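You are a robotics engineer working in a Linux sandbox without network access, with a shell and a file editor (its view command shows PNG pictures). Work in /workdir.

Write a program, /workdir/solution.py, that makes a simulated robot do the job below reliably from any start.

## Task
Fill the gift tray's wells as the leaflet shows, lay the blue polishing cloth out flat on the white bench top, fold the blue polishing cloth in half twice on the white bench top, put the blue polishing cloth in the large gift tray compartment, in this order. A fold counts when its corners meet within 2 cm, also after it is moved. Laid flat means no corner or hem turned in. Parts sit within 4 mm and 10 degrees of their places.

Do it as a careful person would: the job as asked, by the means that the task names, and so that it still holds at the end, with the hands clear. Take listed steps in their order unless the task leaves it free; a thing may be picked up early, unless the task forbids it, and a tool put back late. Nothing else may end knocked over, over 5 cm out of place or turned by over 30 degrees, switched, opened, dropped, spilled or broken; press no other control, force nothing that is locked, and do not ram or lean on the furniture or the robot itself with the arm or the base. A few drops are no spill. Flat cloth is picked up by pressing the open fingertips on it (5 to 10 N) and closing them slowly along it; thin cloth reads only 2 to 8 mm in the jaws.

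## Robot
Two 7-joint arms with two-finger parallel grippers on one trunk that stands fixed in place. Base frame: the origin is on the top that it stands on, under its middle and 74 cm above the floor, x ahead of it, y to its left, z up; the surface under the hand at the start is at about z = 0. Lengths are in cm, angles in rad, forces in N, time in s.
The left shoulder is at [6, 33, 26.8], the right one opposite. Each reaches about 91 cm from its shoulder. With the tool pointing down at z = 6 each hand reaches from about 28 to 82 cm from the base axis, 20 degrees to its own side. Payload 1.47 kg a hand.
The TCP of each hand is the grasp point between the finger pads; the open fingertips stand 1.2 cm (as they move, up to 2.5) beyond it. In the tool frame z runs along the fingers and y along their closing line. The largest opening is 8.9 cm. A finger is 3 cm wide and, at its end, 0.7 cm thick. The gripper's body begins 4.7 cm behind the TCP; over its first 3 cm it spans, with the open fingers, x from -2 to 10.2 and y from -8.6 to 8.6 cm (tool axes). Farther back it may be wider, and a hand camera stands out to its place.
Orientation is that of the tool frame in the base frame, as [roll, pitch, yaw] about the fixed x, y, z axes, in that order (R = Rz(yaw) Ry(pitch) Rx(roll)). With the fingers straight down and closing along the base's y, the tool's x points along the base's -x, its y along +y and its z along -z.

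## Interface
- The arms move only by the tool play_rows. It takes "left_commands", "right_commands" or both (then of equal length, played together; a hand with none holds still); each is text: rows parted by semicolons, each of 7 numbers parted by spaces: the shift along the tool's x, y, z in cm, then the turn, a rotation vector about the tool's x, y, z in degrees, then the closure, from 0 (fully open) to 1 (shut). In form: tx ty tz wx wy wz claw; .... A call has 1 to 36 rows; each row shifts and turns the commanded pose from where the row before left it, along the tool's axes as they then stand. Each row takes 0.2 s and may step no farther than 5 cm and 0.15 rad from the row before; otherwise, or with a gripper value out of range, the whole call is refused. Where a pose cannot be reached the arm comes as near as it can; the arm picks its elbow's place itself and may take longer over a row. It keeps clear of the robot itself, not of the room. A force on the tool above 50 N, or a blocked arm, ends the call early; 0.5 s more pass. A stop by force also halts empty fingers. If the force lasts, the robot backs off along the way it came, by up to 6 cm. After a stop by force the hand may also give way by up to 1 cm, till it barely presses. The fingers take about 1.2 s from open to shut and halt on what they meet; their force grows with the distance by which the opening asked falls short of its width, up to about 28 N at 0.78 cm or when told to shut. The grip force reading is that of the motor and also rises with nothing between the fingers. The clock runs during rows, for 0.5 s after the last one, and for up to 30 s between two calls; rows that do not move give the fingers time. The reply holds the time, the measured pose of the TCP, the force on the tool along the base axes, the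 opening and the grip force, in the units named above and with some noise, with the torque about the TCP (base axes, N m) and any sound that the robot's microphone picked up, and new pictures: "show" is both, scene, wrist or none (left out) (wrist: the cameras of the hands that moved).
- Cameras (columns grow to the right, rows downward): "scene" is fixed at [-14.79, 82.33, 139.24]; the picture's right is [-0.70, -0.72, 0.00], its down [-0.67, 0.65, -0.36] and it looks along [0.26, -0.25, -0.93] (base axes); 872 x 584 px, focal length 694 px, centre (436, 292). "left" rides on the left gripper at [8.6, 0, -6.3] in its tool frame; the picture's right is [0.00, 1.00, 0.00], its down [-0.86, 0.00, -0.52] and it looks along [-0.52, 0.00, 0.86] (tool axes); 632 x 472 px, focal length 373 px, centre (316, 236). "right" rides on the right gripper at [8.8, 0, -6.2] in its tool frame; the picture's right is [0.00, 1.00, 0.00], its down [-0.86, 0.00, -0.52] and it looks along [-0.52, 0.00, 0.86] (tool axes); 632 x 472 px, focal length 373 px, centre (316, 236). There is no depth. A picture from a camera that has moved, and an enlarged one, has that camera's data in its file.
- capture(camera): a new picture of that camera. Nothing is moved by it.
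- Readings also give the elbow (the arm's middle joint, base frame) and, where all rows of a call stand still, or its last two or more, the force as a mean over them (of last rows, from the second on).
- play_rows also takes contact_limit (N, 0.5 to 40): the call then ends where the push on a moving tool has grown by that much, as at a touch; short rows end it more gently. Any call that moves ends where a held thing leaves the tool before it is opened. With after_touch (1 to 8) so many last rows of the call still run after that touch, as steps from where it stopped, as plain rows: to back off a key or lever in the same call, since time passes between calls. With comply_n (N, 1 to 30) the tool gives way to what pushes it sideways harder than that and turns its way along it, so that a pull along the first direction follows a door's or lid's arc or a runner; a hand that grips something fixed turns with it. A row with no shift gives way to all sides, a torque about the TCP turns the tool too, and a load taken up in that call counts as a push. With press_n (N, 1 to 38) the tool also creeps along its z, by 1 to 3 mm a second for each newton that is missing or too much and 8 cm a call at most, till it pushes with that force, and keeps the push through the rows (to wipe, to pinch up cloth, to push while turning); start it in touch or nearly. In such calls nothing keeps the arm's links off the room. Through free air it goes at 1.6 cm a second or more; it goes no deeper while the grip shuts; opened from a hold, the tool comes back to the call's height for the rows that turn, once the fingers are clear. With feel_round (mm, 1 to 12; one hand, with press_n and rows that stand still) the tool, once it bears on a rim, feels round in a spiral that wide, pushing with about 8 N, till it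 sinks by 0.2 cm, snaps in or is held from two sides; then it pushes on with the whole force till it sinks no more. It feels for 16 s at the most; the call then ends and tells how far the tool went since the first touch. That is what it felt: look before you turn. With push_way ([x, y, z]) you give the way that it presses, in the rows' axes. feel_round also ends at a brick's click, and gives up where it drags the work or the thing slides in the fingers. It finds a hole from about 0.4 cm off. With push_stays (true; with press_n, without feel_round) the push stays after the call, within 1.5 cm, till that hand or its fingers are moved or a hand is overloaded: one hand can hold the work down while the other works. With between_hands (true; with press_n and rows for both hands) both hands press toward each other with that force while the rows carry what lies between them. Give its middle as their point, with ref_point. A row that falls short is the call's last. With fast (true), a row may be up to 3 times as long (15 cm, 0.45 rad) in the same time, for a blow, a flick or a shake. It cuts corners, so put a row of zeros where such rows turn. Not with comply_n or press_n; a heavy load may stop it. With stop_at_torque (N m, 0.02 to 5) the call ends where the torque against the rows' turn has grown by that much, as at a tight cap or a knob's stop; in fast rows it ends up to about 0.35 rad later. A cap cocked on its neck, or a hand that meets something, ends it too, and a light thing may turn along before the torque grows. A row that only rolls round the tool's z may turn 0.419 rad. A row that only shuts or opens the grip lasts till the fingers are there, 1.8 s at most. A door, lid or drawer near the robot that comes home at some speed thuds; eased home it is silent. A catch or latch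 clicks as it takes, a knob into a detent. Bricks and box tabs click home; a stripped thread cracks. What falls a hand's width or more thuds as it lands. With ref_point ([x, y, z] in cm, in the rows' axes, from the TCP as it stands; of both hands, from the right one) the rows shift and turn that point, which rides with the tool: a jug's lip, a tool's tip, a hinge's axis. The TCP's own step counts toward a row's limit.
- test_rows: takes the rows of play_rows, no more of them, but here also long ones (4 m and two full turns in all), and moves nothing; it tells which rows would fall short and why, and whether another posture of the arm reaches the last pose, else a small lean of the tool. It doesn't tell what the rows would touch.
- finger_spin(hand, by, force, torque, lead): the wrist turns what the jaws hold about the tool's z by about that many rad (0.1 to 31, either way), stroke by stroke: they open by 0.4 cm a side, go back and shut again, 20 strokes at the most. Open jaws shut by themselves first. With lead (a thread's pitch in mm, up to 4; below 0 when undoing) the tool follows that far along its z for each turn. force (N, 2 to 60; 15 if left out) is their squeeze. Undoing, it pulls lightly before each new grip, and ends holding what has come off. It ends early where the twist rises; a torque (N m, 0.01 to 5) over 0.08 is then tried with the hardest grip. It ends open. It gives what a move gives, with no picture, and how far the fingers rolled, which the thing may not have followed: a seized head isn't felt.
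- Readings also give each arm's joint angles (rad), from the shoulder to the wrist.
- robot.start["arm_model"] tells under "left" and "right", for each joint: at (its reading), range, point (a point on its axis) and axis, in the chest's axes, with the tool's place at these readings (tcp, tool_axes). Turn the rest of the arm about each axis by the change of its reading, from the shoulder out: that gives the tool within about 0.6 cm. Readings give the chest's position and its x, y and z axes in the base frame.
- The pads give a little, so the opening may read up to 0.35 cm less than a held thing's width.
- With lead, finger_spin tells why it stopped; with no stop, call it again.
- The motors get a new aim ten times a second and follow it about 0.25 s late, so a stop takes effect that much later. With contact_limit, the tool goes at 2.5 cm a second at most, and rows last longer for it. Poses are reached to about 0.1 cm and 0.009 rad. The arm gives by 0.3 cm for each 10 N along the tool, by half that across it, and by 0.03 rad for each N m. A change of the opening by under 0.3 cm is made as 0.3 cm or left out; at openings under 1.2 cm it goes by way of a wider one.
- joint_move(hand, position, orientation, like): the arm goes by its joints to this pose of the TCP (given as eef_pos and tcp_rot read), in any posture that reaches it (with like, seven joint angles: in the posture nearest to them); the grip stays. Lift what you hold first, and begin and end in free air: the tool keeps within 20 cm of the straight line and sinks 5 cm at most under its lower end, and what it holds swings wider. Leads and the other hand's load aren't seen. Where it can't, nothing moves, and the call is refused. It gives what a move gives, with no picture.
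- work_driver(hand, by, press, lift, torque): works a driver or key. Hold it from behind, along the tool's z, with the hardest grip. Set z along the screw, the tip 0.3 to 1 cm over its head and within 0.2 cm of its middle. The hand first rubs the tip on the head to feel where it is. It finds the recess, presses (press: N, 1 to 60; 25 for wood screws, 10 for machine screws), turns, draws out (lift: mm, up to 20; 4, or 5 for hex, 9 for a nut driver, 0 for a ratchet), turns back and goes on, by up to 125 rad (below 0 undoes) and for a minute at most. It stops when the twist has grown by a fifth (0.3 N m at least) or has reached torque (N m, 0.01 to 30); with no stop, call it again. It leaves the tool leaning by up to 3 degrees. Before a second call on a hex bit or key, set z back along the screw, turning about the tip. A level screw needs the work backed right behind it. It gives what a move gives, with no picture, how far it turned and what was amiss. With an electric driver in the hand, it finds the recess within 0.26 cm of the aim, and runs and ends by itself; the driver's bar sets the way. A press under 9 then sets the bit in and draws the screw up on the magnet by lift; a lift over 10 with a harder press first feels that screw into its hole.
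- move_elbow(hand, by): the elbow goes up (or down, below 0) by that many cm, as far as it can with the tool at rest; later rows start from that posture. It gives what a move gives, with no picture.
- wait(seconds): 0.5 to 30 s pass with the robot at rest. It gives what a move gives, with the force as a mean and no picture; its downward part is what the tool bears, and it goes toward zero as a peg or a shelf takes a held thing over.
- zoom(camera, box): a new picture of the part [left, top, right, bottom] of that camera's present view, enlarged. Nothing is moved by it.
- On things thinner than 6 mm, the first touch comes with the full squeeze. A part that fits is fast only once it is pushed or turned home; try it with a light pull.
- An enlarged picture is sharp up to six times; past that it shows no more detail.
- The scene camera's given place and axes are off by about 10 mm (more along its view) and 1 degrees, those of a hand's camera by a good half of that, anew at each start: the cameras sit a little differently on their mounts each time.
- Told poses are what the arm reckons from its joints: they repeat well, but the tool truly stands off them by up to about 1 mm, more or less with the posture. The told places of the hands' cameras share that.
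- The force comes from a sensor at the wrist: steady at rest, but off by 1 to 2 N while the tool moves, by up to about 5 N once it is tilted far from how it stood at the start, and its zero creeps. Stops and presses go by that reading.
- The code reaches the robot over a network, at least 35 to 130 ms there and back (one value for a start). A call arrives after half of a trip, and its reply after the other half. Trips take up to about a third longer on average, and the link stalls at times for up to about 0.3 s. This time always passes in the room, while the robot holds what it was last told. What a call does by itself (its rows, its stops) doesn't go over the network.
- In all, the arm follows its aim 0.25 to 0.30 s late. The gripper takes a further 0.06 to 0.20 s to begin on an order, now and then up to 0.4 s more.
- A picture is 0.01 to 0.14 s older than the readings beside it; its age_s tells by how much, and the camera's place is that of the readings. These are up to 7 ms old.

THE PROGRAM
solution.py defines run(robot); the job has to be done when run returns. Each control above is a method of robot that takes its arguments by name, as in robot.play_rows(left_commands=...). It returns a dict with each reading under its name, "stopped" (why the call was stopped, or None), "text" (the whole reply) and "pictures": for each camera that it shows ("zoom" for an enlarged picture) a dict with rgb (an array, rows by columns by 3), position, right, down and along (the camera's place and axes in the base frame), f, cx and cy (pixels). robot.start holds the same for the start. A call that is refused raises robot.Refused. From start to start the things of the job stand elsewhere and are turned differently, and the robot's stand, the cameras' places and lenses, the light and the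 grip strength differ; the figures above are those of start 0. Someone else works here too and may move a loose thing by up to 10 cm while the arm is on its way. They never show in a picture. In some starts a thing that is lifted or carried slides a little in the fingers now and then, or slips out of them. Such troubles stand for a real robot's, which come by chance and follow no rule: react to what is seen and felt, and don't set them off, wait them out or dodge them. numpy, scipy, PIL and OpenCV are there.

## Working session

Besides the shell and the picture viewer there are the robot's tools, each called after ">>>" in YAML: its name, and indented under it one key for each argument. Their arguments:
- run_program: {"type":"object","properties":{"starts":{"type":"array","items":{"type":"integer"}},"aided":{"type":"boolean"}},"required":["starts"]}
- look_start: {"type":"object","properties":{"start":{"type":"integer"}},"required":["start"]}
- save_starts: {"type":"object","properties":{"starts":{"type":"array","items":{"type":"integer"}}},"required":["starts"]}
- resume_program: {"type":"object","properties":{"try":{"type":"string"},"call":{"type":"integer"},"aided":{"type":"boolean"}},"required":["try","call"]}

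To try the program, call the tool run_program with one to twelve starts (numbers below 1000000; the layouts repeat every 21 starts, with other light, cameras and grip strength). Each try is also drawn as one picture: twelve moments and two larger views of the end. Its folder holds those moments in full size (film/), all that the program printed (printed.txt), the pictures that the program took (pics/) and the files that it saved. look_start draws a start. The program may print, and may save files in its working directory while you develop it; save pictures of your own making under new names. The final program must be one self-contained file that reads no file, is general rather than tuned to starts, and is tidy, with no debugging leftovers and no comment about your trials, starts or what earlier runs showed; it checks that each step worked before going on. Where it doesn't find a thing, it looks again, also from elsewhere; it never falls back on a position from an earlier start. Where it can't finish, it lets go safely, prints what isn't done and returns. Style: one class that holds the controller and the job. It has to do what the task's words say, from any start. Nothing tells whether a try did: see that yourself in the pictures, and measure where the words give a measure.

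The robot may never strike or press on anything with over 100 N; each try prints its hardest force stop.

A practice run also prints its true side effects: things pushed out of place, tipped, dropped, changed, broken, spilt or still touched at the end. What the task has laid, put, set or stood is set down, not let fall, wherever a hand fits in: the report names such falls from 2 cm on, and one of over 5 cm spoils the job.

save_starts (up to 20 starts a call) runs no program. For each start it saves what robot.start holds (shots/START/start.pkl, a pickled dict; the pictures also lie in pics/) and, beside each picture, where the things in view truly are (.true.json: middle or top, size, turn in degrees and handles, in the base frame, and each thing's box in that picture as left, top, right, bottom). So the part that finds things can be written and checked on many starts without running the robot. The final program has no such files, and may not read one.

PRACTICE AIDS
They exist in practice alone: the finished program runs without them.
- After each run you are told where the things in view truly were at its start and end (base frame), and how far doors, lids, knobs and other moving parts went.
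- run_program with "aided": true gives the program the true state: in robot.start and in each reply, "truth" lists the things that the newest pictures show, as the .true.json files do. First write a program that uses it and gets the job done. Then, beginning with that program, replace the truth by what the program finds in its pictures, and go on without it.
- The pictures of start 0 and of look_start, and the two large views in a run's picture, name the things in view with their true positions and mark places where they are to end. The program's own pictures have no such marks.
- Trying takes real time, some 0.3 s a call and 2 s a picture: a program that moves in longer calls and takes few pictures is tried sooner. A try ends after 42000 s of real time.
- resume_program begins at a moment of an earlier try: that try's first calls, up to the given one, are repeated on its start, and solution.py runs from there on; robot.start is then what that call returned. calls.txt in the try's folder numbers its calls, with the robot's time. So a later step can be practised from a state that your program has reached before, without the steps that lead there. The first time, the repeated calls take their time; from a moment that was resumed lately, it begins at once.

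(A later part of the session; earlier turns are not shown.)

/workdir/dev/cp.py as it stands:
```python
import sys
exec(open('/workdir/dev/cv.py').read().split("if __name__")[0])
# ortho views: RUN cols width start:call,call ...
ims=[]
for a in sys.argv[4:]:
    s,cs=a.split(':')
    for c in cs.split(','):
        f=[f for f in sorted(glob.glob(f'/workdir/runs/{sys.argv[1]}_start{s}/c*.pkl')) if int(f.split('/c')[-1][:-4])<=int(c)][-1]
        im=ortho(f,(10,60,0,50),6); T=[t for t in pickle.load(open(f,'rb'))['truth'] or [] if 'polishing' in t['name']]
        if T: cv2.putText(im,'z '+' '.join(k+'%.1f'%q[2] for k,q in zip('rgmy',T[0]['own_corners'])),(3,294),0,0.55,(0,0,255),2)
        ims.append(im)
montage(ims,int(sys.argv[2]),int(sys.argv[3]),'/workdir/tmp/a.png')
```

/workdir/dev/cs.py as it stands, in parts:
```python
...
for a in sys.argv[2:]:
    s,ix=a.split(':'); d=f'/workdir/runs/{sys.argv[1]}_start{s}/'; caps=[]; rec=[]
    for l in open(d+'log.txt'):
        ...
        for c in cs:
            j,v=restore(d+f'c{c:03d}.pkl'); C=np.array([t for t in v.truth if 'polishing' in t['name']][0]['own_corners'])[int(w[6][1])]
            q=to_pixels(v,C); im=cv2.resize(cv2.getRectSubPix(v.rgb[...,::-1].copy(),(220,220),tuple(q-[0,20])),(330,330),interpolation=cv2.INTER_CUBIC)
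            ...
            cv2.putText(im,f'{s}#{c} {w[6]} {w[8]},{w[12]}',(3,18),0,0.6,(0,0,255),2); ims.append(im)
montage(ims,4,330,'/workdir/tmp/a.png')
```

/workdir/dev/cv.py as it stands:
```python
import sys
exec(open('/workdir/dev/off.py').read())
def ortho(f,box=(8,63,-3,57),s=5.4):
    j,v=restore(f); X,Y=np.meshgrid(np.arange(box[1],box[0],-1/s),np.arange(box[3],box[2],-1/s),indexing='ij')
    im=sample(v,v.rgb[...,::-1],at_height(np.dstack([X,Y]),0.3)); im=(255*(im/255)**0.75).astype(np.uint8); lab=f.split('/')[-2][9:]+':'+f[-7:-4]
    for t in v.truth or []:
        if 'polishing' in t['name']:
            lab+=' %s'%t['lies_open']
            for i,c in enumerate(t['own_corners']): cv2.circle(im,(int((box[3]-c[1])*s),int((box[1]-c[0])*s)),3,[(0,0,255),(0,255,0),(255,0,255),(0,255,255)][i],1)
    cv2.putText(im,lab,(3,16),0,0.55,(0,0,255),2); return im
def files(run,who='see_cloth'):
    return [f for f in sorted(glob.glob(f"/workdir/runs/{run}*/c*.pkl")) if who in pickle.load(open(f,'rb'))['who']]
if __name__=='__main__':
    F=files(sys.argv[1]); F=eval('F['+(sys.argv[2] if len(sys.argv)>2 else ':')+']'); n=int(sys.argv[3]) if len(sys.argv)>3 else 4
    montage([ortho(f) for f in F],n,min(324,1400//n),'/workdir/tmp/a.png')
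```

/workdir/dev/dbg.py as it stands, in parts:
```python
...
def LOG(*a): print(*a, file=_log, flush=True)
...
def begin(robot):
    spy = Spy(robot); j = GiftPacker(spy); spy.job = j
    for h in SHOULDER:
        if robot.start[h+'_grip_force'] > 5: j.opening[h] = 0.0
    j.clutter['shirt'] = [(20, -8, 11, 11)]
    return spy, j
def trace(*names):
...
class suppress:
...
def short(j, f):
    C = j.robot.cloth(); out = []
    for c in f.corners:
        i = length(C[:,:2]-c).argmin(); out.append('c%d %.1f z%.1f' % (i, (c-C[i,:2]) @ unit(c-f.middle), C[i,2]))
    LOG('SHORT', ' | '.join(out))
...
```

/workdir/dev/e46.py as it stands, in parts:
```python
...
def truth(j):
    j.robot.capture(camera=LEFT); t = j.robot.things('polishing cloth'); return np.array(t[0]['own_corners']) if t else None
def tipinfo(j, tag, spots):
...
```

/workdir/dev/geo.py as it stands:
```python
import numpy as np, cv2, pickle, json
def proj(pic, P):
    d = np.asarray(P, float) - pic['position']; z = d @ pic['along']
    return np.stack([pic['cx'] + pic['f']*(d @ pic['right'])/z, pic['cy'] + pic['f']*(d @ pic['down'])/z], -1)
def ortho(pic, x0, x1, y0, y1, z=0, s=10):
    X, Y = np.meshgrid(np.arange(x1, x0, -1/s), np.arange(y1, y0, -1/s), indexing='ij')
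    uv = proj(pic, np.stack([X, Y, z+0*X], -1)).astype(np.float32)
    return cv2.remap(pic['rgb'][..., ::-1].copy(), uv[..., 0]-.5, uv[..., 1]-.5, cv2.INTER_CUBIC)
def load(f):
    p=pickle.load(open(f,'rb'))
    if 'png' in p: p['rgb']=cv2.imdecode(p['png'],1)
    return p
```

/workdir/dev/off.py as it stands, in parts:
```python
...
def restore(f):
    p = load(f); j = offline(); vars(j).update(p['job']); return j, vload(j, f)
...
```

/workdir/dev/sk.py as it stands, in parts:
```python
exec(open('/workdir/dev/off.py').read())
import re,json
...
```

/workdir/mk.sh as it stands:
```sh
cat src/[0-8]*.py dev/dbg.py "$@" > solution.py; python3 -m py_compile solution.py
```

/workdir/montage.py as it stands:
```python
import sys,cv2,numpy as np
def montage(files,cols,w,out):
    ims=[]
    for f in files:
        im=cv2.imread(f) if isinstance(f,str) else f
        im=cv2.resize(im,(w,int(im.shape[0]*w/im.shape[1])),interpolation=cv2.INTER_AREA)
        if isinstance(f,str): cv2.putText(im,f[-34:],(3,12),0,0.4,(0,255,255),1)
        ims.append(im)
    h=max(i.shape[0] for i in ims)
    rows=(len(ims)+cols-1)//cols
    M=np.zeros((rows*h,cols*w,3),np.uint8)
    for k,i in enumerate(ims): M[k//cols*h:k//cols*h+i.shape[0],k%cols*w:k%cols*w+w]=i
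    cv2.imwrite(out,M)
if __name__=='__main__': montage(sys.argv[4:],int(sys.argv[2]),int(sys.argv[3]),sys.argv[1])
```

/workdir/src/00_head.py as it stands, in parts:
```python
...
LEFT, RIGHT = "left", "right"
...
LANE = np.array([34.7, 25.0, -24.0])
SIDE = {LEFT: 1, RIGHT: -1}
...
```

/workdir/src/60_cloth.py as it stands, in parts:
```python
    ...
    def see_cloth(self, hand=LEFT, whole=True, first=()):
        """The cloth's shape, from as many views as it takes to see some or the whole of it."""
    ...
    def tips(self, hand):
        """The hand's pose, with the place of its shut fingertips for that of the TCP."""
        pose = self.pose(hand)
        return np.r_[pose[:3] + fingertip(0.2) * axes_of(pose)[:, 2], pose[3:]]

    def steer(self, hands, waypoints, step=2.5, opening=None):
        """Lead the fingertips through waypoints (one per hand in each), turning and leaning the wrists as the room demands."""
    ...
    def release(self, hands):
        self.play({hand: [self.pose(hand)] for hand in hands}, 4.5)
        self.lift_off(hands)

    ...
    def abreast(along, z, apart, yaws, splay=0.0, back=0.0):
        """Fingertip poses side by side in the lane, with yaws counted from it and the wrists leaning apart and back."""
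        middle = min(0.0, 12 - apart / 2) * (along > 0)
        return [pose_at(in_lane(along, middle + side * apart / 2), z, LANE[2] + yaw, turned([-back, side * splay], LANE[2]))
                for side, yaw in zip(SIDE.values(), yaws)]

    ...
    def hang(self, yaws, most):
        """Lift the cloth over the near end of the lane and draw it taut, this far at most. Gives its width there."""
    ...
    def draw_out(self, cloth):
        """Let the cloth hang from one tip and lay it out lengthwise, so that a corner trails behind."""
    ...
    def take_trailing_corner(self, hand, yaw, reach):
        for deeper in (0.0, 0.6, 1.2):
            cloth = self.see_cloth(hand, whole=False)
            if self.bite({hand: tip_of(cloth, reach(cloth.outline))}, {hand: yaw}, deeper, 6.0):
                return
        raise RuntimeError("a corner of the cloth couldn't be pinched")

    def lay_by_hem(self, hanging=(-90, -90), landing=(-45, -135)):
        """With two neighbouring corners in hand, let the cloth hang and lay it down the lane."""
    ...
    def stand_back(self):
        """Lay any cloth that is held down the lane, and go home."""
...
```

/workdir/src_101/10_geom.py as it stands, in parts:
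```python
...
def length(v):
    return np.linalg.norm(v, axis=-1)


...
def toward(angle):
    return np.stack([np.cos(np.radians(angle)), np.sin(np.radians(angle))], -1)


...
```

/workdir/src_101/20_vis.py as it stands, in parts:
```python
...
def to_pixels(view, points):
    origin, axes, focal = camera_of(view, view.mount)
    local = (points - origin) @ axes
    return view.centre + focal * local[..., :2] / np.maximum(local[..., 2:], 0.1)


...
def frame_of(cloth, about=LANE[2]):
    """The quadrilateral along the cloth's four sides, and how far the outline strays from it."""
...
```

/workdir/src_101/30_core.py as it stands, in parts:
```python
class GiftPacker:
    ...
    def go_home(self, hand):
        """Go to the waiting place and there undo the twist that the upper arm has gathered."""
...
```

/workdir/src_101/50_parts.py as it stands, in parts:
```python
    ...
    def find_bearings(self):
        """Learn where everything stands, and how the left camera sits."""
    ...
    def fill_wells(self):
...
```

```bash
cd /workdir; for s in 6 3 0 12 4 16 10 14 17 11 5; do echo "== $s D=$((s%3))"; grep -hE 'SHORT|IRON|RAISE' runs/102_start$s/log.txt | cut -c1-110 | sed 's/SHORT //; s/ | / /g; s/ z/,/g' | awk '/^IRON/{printf "%s ", $0; next}{print}' | sed 's/IRON //g; s/ in / /g; s/ lat [-0-9.]*//g'; echo; done
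```

```text
== 6 D=0
c2 0.4,0.4 c1 0.1,0.8 c0 -0.1,0.1 c3 0.9,0.9
c3 0.8,1.2 c0 0.0,0.8 c1 0.1,0.1 c2 0.4,0.4
c2 0.7,0.2 c1 0.2,0.9 c0 -0.1,0.1 c3 1.5,0.1
c3 1.1,2.1 c0 -0.2,0.7 c1 0.3,0.1 c2 0.6,0.3
c2 -0.1,0.1 c1 0.7,0.8 c0 1.1,0.4 c3 4.6,0.1
before c1 0.9, 0.8 under c1 -0.4, 0.0 0.5 c1 -0.7, 0.8 under c1 -0.5, 1.0 30 c1 -0.7, 1.1 later c1 -0.7, 1.1 before c3 3.4, 0.1 under c3 0.2, 0.1 0.5 c3 0.0, 0.1 under c3 0.0, 0.1 30 c3 0.0, 0.1 later c3 0.0, 0.1 
== 3 D=0
c2 0.2,1.6 c3 0.1,0.7 c0 0.5,0.1 c1 0.3,0.1
c1 0.7,1.8 c0 0.2,1.3 c3 1.5,0.1 c2 2.9,0.1
c2 0.4,2.0 c3 2.3,2.2 c0 0.3,0.1 c1 0.2,0.1
c1 0.7,1.9 c0 -0.1,1.0 c3 0.8,0.1 c2 0.0,0.1
c2 0.3,2.3 c3 1.6,2.0 c0 -0.1,0.1 c1 0.1,0.1
before c3 1.3, 2.0 under c3 -1.6, 1.2 0.5 c3 -0.7, 1.8 under c3 -1.4, 1.4 30 c3 -0.9, 1.7 later c3 -0.9, 1.7 before c1 0.0, 0.1 under c1 -0.0, 0.0 0.5 c1 0.1, 0.1 under c1 0.2, 0.0 30 c1 0.3, 0.1 later c1 0.3, 0.1 
== 0 D=0
    !! RAISE no room for the right hand open_out>lay_by_hem>lay_edge>stroke>best_way
    !! RAISE the cloth slipped out of the fingers run>relay>lay_by_hem>hang
    !! RAISE no room for the left hand draw_out>bite>touch_down>best_way
    !! RAISE no room for the left hand draw_out>bite>touch_down>best_way
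    !! RAISE no room for the left hand draw_out>bite>touch_down>best_way
    !! RAISE no room for the left hand draw_out>bite>touch_down>best_way
    !! RAISE no room for the left hand draw_out>bite>touch_down>best_way
    !! RAISE no room for the right hand open_out>lay_by_hem>lay_edge>stroke>best_way
c0 0.2,0.1 c3 1.3,0.8 c2 5.0,0.1 c1 2.0,1.1
c1 1.6,1.3 c2 -1.5,0.6 c3 1.4,0.7 c0 0.9,1.0
c0 0.2,0.1 c3 0.5,0.4 c2 0.7,0.1 c1 1.7,0.7
before c3 0.6, 0.4 under c3 -0.2, 0.2 0.5 c3 0.5, 0.4 under c3 -0.2, 0.6 30 c3 0.5, 0.4 later c3 0.5, 0.4 before c1 1.5, 0.7 under c1 -0.8, 0.2 0.5 c1 -1.0, 0.2 under c1 -1.0, 0.2 30 c1 -1.1, 0.2 later c1 -1.1, 0.2 
== 12 D=0
c2 -0.1,0.8 c1 2.1,1.1 c0 -0.0,0.6 c3 1.1,0.8
c3 0.3,0.5 c0 0.2,0.1 c1 1.8,0.1 c2 -0.1,0.1
c2 -0.1,0.9 c1 2.0,1.1 c0 0.6,0.8 c3 0.3,0.7
c3 0.3,0.5 c0 -0.4,0.1 c1 1.8,0.1 c2 -0.1,0.1
c2 0.1,1.2 c1 2.2,1.1 c0 -0.0,0.7 c3 0.4,0.8
before c1 2.6, 1.1 under c1 -0.2, 0.0 0.5 c1 1.5, 1.9 under c1 -0.4, 0.7 30 c1 1.1, 1.9 later c1 1.1, 1.9 before c3 0.7, 0.8 under c3 0.1, 0.2 0.5 c3 0.4, 0.5 under c3 0.1, 0.1 30 c3 0.3, 0.5 later c3 0.3, 0.5 
== 4 D=1
    !! RAISE stopped row 3 (right hand): the held thing left the tool; the commanded pose is now the measur
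c0 0.0,0.9 c3 0.4,0.2 c2 2.4,0.1 c1 2.3,1.4
c1 2.8,1.9 c2 0.3,2.0 c3 0.6,0.9 c0 0.6,0.1
c0 3.1,2.5 c3 1.0,0.1 c2 1.6,0.1 c1 5.4,0.1
before c3 1.0, 0.1 under c3 0.5, 0.0 0.5 c3 1.1, 0.1 under c3 0.4, 0.0 30 c3 0.9, 0.1 later c3 0.9, 0.1 before c1 3.2, 0.1 under c1 -0.5, 0.0 0.5 c1 -0.3, 0.1 under c1 -0.3, 0.0 30 c1 -0.3, 0.1 later c1 -0.3, 0.1 
== 16 D=1
c3 0.8,1.8 c0 1.8,0.2 c1 -0.1,0.2 c2 0.9,0.3
c2 0.4,0.7 c1 1.0,1.1 c0 0.3,0.1 c3 2.4,0.1
c3 1.2,1.4 c0 0.5,1.0 c1 1.1,0.1 c2 -0.1,0.1
c2 0.3,1.6 c1 0.8,0.9 c0 0.5,0.1 c3 1.1,0.1
c3 0.6,1.4 c0 0.6,1.3 c1 1.2,0.1 c2 -0.1,0.1
c2 0.1,1.6 c1 1.1,0.9 c0 0.1,0.1 c3 1.1,0.1
before c1 0.5, 0.9 under c1 -0.6, 0.5 0.5 c1 0.2, 0.8 under c1 -0.2, 0.9 30 c1 0.2, 0.8 later c1 0.2, 0.8 before c3 1.1, 0.1 under c3 -1.8, 0.2 0.5 c3 -1.8, 0.1 under c3 -1.8, 0.1 30 c3 -1.8, 0.1 later c3 -1.8, 0.1 
== 10 D=1
c1 0.7,1.5 c0 -0.1,1.5 c3 -0.3,0.4 c2 6.5,0.1
c2 0.8,1.6 c3 0.8,1.2 c0 0.4,0.1 c1 0.2,0.1
c1 1.2,1.8 c0 0.0,1.1 c3 3.6,0.1 c2 3.4,0.1
c2 1.0,1.9 c3 1.3,1.9 c0 0.2,0.1 c1 0.4,0.1
c1 1.3,1.8 c0 0.1,1.1 c3 5.1,0.1 c2 3.6,0.5
c2 3.3,2.1 c3 3.0,1.7 c0 0.4,0.1 c1 0.2,0.1
before c3 2.9, 1.7 under c3 -0.1, 1.7 0.5 c3 -0.2, 1.6 under c3 -1.3, 1.5 30 c3 -1.1, 1.5 later c3 -1.1, 1.5 before c1 -1.2, 0.1 under c1 -1.2, 0.1 0.5 c1 -1.1, 0.1 under c1 -1.2, 0.1 30 c1 -1.1, 0.1 later c1 -1.1, 0.1 
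== 14 D=2
c2 1.3,1.9 c3 0.7,2.3 c0 0.7,2.0 c1 4.5,0.1
c2 1.8,2.0 c3 0.1,1.7 c0 0.2,0.6 c1 3.5,0.1
before c3 0.4, 1.7 under c3 -0.5, 0.1 0.5 c3 0.1, 1.4 under c3 -0.6, 0.1 30 c3 -0.0, 1.4 later c3 -0.0, 1.4 before c1 3.1, 0.1 under c1 -0.5, 0.1 0.5 c1 -0.5, 0.1 under c1 -0.5, 0.1 30 c1 -0.5, 0.1 later c1 -0.5, 0.1 
== 17 D=2
    !! RAISE stopped row 7 (left hand): the arm was blocked (arm near the other arm); the commanded pose is
c2 -0.7,0.3 c3 2.7,2.1 c0 1.0,1.8 c1 5.3,0.1
c1 1.8,0.1 c0 0.3,0.3 c3 2.7,0.1 c2 3.1,0.1
c1 9.3,0.8 c0 0.9,1.3 c3 5.0,0.6 c2 5.6,1.1
c2 0.0,1.7 c3 3.9,0.8 c0 1.4,0.3 c1 3.4,0.1
before c3 3.8, 0.8 under c3 -0.1, 1.4 0.5 c3 3.4, 1.9 under c3 -0.1, 1.5 30 c3 3.4, 1.8 later c3 3.4, 1.8 before c1 2.4, 0.1 under c1 -0.3, 0.1 0.5 c1 -0.4, 0.1 under c1 -0.4, 0.1 30 c1 -0.4, 0.1 later c1 -0.4, 0.1 
== 11 D=2
c2 0.7,1.3 c3 9.2,0.4 c0 1.2,0.1 c1 2.7,0.1
c1 2.8,0.3 c0 2.4,0.2 c3 2.0,0.1 c2 3.4,0.1
c2 0.0,1.3 c3 1.0,1.7 c0 1.3,0.6 c1 4.7,0.8
c1 5.3,0.4 c0 1.4,1.4 c3 3.3,0.2 c2 4.0,0.1
c2 0.2,0.2 c3 3.0,2.3 c0 0.3,0.1 c1 5.9,0.5
before c3 2.3, 2.5 under c3 -0.9, 1.7 0.5 c3 0.3, 2.3 under c3 -0.9, 1.7 30 c3 0.2, 2.4 later c3 0.2, 2.4 before c1 4.7, 0.4 under c1 1.6, 0.1 0.5 c1 1.7, 0.3 under c1 1.7, 0.1 30 c1 1.7, 0.3 later c1 1.7, 0.3 
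== 5 D=2
    !! RAISE the left hand fell short of its goal run>run>open_out>steer>follow
c2 0.1,1.3 c3 1.3,1.2 c0 -0.8,0.5 c1 4.1,0.1
c1 5.8,1.5 c0 -0.5,1.1 c3 2.9,0.1 c2 3.1,0.1
c2 0.0,1.0 c3 0.8,0.6 c0 0.1,0.1 c1 3.1,0.7
c1 2.3,0.9 c0 1.3,1.9 c3 1.4,0.5 c2 2.8,0.1
c2 -0.3,1.2 c3 1.0,1.5 c0 0.6,0.1 c1 2.6,0.1
before c3 0.6, 1.5 under c3 -0.9, 0.1 0.5 c3 0.4, 1.2 under c3 -1.0, 0.1 30 c3 0.0, 1.3 later c3 0.0, 1.3 before c1 1.8, 0.1 under c1 -0.4, 0.0 0.5 c1 -0.4, 0.1 under c1 -1.1, 0.1 30 c1 -1.1, 0.1 later c1 -1.1, 0.1 
```

```bash
cd /workdir && cat > dev/ir.py <<'E'
exec(open('/workdir/dev/off.py').read())
# pictures at IRON lines: RUN start:index,...
ims=[]
for a in sys.argv[3:]:
    s,ix=a.split(':'); d=f'/workdir/runs/{sys.argv[1]}_start{s}/'; caps=[]; rec=[]
    for l in open(d+'log.txt'):
        if ' cap ' in l: caps.append(int(l.split()[0][1:]))
        if l.startswith('IRON'): rec.append((caps[-1],l.split()))
    for i in ix.split(','):
        c,w=rec[int(i)]
        j,v=restore(d+f'c{c:03d}.pkl'); C=np.array([t for t in v.truth if 'polishing' in t['name']][0]['own_corners'])[int(w[2][1])]
        q=to_pixels(v,C); im=cv2.resize(cv2.getRectSubPix(v.rgb[...,::-1].copy(),(330,330),tuple(q-[0,30])),(330,330),interpolation=cv2.INTER_CUBIC)
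        im=(255*(im/im.max())**0.8).astype(np.uint8); cv2.circle(im,(165,195),2,(0,0,255),-1)
        cv2.putText(im,f'{s}#{c} {w[1]} {w[2]} {w[4]},{w[8]}',(3,18),0,0.6,(0,0,255),2); ims.append(im)
montage(ims,int(sys.argv[2]),250,'/workdir/tmp/a.png')
E
python3 dev/ir.py 102 4 6:6,8 4:6,8 14:6,8 17:6,8 5:6,8 16:6,8
```

```text
(no output)
```

View /workdir/tmp/a.png

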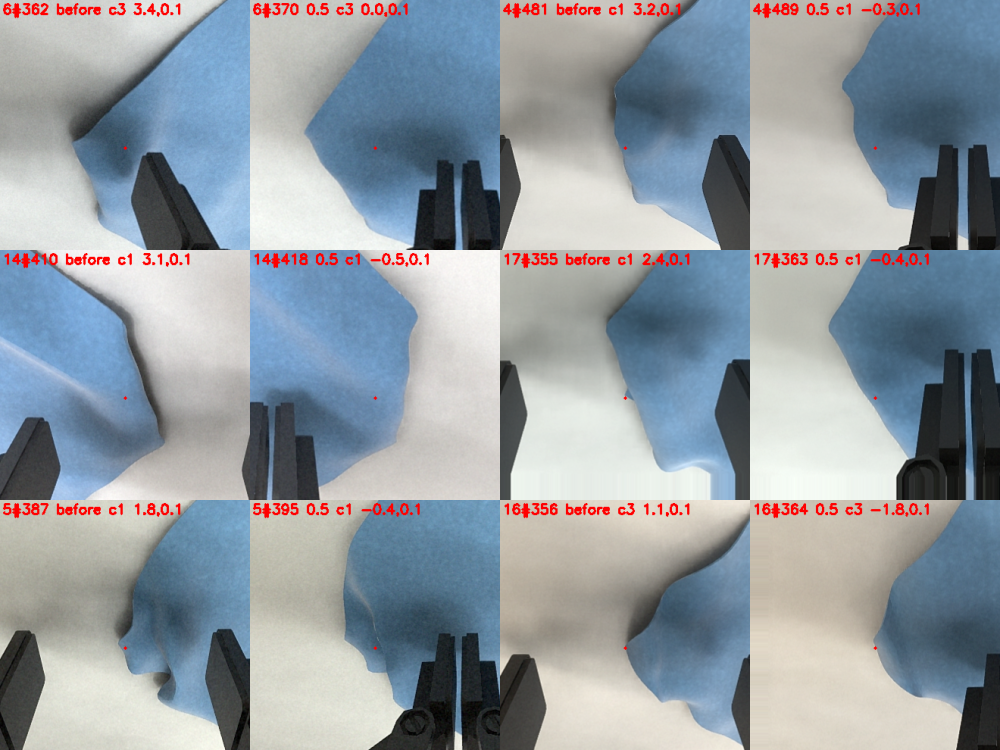

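```bash
cd /workdir && cp src_101/*.py src/ && A=""; for s in 63 64 65 66 67 68 69 71 72 73; do n=$(awk '/lay_by_hem/{f=1} f&&/cap left.*see_cloth/{sub("#","",$1); print $1; exit}' runs/100_start$s/log.txt); A="$A $s:$n"; done; echo $A; python3 dev/cp.py 100 5 260 $A
```

```text
63:208 64:232 65:212 66:236 67:217 68:207 69:261 71:206 72:228 73:207
```

View /workdir/tmp/a.png

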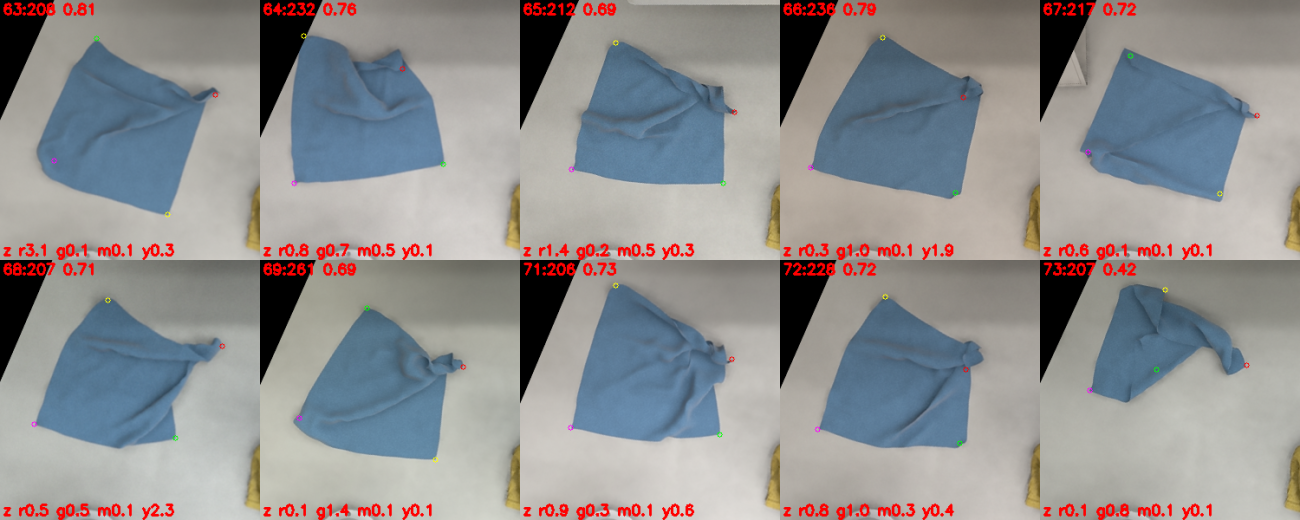

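```bash
cd /workdir && grep -n "take_trailing\|lay_by_hem\|def open_out" dev/e*.py src_0*/60_cloth.py | cut -c1-220 | head -40; ls -lt dev/e[123]*.py | awk '{print $7,$8,$9}' | tr '\n' ' '; grep -h "take_trailing_corner>bite>pinch r" runs/100_start6[3-9]/log.txt | cut -c1-150
```

```text
dev/e30.py:3:    if j.bite({LEFT: left, RIGHT: right}, {LEFT: LANE[2]-135, RIGHT: LANE[2]-45}): j.lay_by_hem()
dev/e31.py:23:    if j.bite({LEFT: left, RIGHT: right}, {LEFT: LANE[2]-135, RIGHT: LANE[2]-45}): j.lay_by_hem()
dev/e45.py:18:    if j.bite(corners, {hand: LANE[2] - 90 - 45 * SIDE[hand] for hand in SIDE}, D): j.lay_by_hem()
dev/e46.py:22:    if j.bite(corners, {hand: LANE[2] - 90 - 45 * SIDE[hand] for hand in SIDE}): j.lay_by_hem()
src_077/60_cloth.py:151:    def take_trailing_corner(self, hand, yaw, reach):
src_077/60_cloth.py:158:    def lay_by_hem(self, hanging=(-90, -90), landing=(-45, -135)):
src_077/60_cloth.py:166:    def open_out(self, cloth):
src_077/60_cloth.py:172:        self.take_trailing_corner(RIGHT, -170, lambda outline: length(outline - self.tips(LEFT)[:2]))
src_077/60_cloth.py:178:        self.take_trailing_corner(LEFT, LANE[2] - 90, lambda outline: -outline @ toward(LANE[2]))
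src_077/60_cloth.py:179:        self.lay_by_hem((-90, -180), (-45, -180))
src_077/60_cloth.py:195:            self.lay_by_hem()
src_078/60_cloth.py:154:    def take_trailing_corner(self, hand, yaw, depths, reach):
src_078/60_cloth.py:161:    def lay_by_hem(self, twists=(0,)):
src_078/60_cloth.py:177:    def open_out(self, cloth):
src_078/60_cloth.py:183:        self.take_trailing_corner(RIGHT, -170, (4.2, 4.9, 5.6), lambda outline: length(outline - self.tips(LEFT)[:2]))
src_078/60_cloth.py:189:        self.take_trailing_corner(LEFT, LANE[2] - 90, (3.3, 3.8, 4.4), lambda outline: -outline @ toward(LANE[2]))
src_078/60_cloth.py:190:        self.lay_by_hem((-130, 0))
src_078/60_cloth.py:207:            self.lay_by_hem()
src_091/60_cloth.py:158:    def take_trailing_corner(self, hand, yaw, depths, reach):
src_091/60_cloth.py:165:    def lay_by_hem(self, hanging=(-90, -90), landing=(-45, -135)):
src_091/60_cloth.py:173:    def open_out(self, cloth):
src_091/60_cloth.py:179:        self.take_trailing_corner(RIGHT, -170, (3.5, 4.2, 4.9), lambda outline: length(outline - self.tips(LEFT)[:2]))
src_091/60_cloth.py:185:        self.take_trailing_corner(LEFT, LANE[2] - 90, (3.3, 3.8, 4.4), lambda outline: -outline @ toward(LANE[2]))
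src_091/60_cloth.py:186:        self.lay_by_hem((-90, -180), (-45, -180))
src_091/60_cloth.py:203:            self.lay_by_hem()
src_094/60_cloth.py:158:    def take_trailing_corner(self, hand, yaw, depths, reach):
src_094/60_cloth.py:165:    def lay_by_hem(self, hanging=(-90, -90), landing=(-45, -135)):
src_094/60_cloth.py:173:    def open_out(self, cloth):
src_094/60_cloth.py:179:        self.take_trailing_corner(RIGHT, -170, (3.5, 4.2, 4.9), lambda outline: length(outline - self.tips(LEFT)[:2]))
src_094/60_cloth.py:185:        self.take_trailing_corner(LEFT, LANE[2] - 90, (3.3, 3.8, 4.4), lambda outline: -outline @ toward(LANE[2]))
src_094/60_cloth.py:186:        self.lay_by_hem((-90, -180), (-45, -180))
src_094/60_cloth.py:203:            self.lay_by_hem()
src_096/60_cloth.py:159:    def take_trailing_corner(self, hand, yaw, depths, reach):
src_096/60_cloth.py:166:    def lay_by_hem(self, hanging=(-90, -90), landing=(-45, -135)):
src_096/60_cloth.py:174:    def open_out(self, cloth):
src_096/60_cloth.py:180:        self.take_trailing_corner(RIGHT, -170, (3.5, 4.2, 4.9), lambda outline: length(outline - self.tips(LEFT)[:2]))
src_096/60_cloth.py:186:        self.take_trailing_corner(LEFT, LANE[2] - 90, (3.3, 3.8, 4.4), lambda outline: -outline @ toward(LANE[2]))
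src_096/60_cloth.py:187:        self.lay_by_hem((-90, -180), (-45, -180))
src_096/60_cloth.py:207:            self.lay_by_hem()
4 01:06 dev/e39.py 3 16:17 dev/e38.py 3 16:17 dev/e37.py 3 16:17 dev/e36.py 3 16:17 dev/e35.py 3 16:17 dev/e34.py 3 16:17 dev/e33.py 3 16:17 dev/e32.py 3 16:17 dev/e31.py 3 16:17 dev/e30.py 3 16:17 dev/e3.py 3 16:17 dev/e29.py 3 16:17 dev/e28.py 3 16:17 dev/e27.py 3 16:17 dev/e26.py 3 16:17 dev/e25.py 3 16:17 dev/e24.py 3 16:17 dev/e23.py 3 16:17 dev/e22.py 3 16:17 dev/e21.py 3 16:17 dev/e20.py 3 16:17 dev/e2.py 3 16:17 dev/e19.py 3 16:17 dev/e18.py 3 16:17 dev/e17.py 3 16:17 dev/e16.py 3 16:17 dev/e15.py 3 16:17 dev/e14.py 3 16:17 dev/e13.py 3 16:17 dev/e12.py 3 16:17 dev/e11.py 3 16:17 dev/e10.py 3 16:17 dev/e1.py #180 [396s t=285] take_trailing_corner>bite>pinch r [  34.89   20.07    2.58 -166.13   -0.17   -0.25] z=2.58 F=[ 0.5 -2.4  8.9] M=[-2.  8.  2.] w=0.24
#205 [409s t=312] take_trailing_corner>bite>pinch r [ 28.38  16.     2.59 177.54  -0.42  -0.47] z=2.59 F=[ 0.  -2.5  8.6] M=[4. 5. 1.] w=0.16,g=4.6 q3
#185 [382s t=283] take_trailing_corner>bite>pinch r [ 27.05  17.23   2.57 169.97   0.07  -0.28] z=2.57 F=[ 0.1 -0.8  8.2] M=[-1. -1.  0.] w=0.16,g=21.
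#475 [1548s t=934] take_trailing_corner>bite>pinch r [ 26.84  16.87   2.59 175.47  -0.32  -0.41] z=2.59 F=[-0.5 -3.   8.1] M=[12. -1.  2.] w=0.24,g=4.
#536 [2014s t=1108] take_trailing_corner>bite>pinch r [ 31.05  16.97   2.58 171.92  -0.24  -0.06] z=2.58 F=[-0.2 -3.   8.1] M=[13. -2.  1.] w=0.24,g=3
#1140 [3886s t=2380] take_trailing_corner>bite>pinch r [ 26.03  22.2    2.57 152.9    0.08  -0.47] z=2.57 F=[-1.5 -2.8  8.9] M=[ 8. -8.  1.] w=0.24,g=
#1183 [4270s t=2504] take_trailing_corner>bite>pinch r [ 27.95  17.71   2.59 169.4   -0.01  -0.03] z=2.59 F=[-1.2 -2.6  8.2] M=[ 10. -14.   0.] w=0.24
#209 [418s t=321] take_trailing_corner>bite>pinch r [ 23.79  18.99   2.63 163.79  -0.25  -0.44] z=2.63 F=[-0.2 -2.3  8.3] M=[5. 9. 3.] w=0.2,g=5.8 q3,
#189 [435s t=318] take_trailing_corner>bite>pinch r [ 27.93  19.21   2.62 157.71   0.18  -0.61] z=2.62 F=[-0.7 -2.   8.9] M=[ 1. 10.  0.] w=0.29,g=6.9
#180 [385s t=285] take_trailing_corner>bite>pinch r [ 26.94  17.08   2.49 177.19  -0.34   0.04] z=2.49 F=[ 0.1 -1.7  9.3] M=[-11.  11.   1.] w=0.21,g=
#233 [482s t=343] take_trailing_corner>bite>pinch r [ 30.31  19.47   2.61 167.8    0.2   -0.43] z=2.61 F=[ 0.2 -2.3  8.1] M=[1. 8. 2.] w=0.24,g=3.4 q3
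```

```bash
cd /workdir && sed -n 161,176p src_078/60_cloth.py; A=""; for d in runs/078_start*; do s=${d##*start}; n=$(awk '/lay_by_hem/{f=1} f&&/cap left.*see_cloth/{sub("#","",$1); print $1; exit}' $d/log.txt); [ -n "$n" ] && A="$A $s:$n"; grep -m1 "lay_by_hem>lay_edge r" $d/log.txt | sed 's/.* r \[/[/' | cut -c1-40 | tr '\n' ' '; done; echo $A; python3 dev/cp.py 078 6 220 $A
```

```text
    def lay_by_hem(self, twists=(0,)):
        """With two neighbouring corners in hand, let the cloth hang and lay it down the lane.

        Of these twists of the right hand, the one that gives the hem its greatest length leaves it untwisted.
        """
        widths = [self.hang((-90, twist - 90), 26.0) for twist in twists]
        apart, twist = max(zip(widths, twists))
        if twist != twists[-1]:
            apart = self.hang((-90, twist - 90), 26.0)
        way = [(-14, 26, 0, 30), (-9, 22, 0, 30), (0, 12, 0.25, 25), (7, 5, 0.7, 12), (10.8, 2, 1, 0)]
        self.steer(SIDE, [self.abreast(along, z, apart - share, (45 * share - 90, twist - 45 * share - 90), splay)
                          for along, z, share, splay in way])
        if twist:
            self.release([RIGHT])
        self.lay_edge({hand: LANE[2] + 45 * SIDE[hand] for hand in ([LEFT] if twist else SIDE)})

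[  41.15   13.44    4.55 -162.67   -3.47 [  40.05   10.58    4.48 -158.91   -0.03 [  40.27   11.46    4.39 -158.97    0.18 [  39.87   10.27    4.55 -159.09   -0.13 [  39.49    9.29    4.66 -159.2    -0.18 [  40.11   10.39    4.62 -159.2    -0.49 [  40.07   10.69    4.45 -158.8    -0.09 [  39.72   10.03    4.58 -159.33   -5.62 [  39.42    9.14    4.62 -158.69   -0.28 [  39.73    9.96    4.57 -158.92   -0.3  [  39.74    9.93    4.52 -159.09   -0.13 10:232 12:214 13:249 15:235 16:219 17:222 18:218 19:223 2:219 8:243 9:250
```

View /workdir/tmp/a.png

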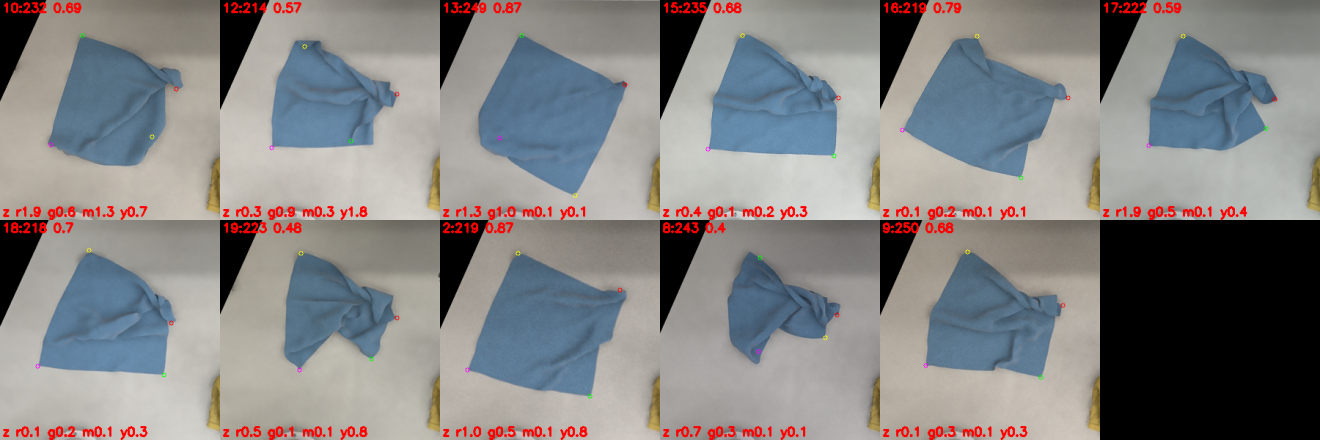

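```bash
cd /workdir && cat > dev/e47.py <<'E'
import os
K = int(os.getcwd().split('start')[-1])
def open_out(self, cloth):
    self.draw_out(cloth)
    self.take_trailing_corner(RIGHT, -10, (3.5, 4.2, 4.9), lambda outline: length(outline - self.tips(LEFT)[:2]))
    yaws = (-70, -90)
    apart = self.hang(yaws, 29.0)
    self.robot.capture(camera='scene') if 0 else None
    self.steer(SIDE, [self.abreast(along, z, apart, yaws, splay, back)
                      for along, z, splay, back in [(-15, 20, 25, 0), (1, 7, 10, 10), (14, 1, 0, 20)]])
    self.release([LEFT])
    self.take_trailing_corner(LEFT, LANE[2] - 90, (3.3, 3.8, 4.4), lambda outline: -outline @ toward(LANE[2]))
    self.lay_by_hem(*[((-90, -90), (-45, -135)), ((-90, -135), (-45, -135)), ((-90, -180), (-45, -180))][K % 3])
@guarded
def run(robot):
    s, j = begin(robot); j.clutter = {}; trace('hang', 'bite')
    j.find_bearings(); j.fill_wells(); j.go_home(LEFT); del j.clutter['cloth']; LOG('FILLED')
    for k in range(2):
        with suppress(RuntimeError):
            j.stand_back(); open_out(j, j.see_cloth()); break
    j.stand_back(); cloth = j.see_cloth(); short(j, frame_of(cloth))
E
sh mk.sh dev/e47.py
```

```text
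(no output)
```

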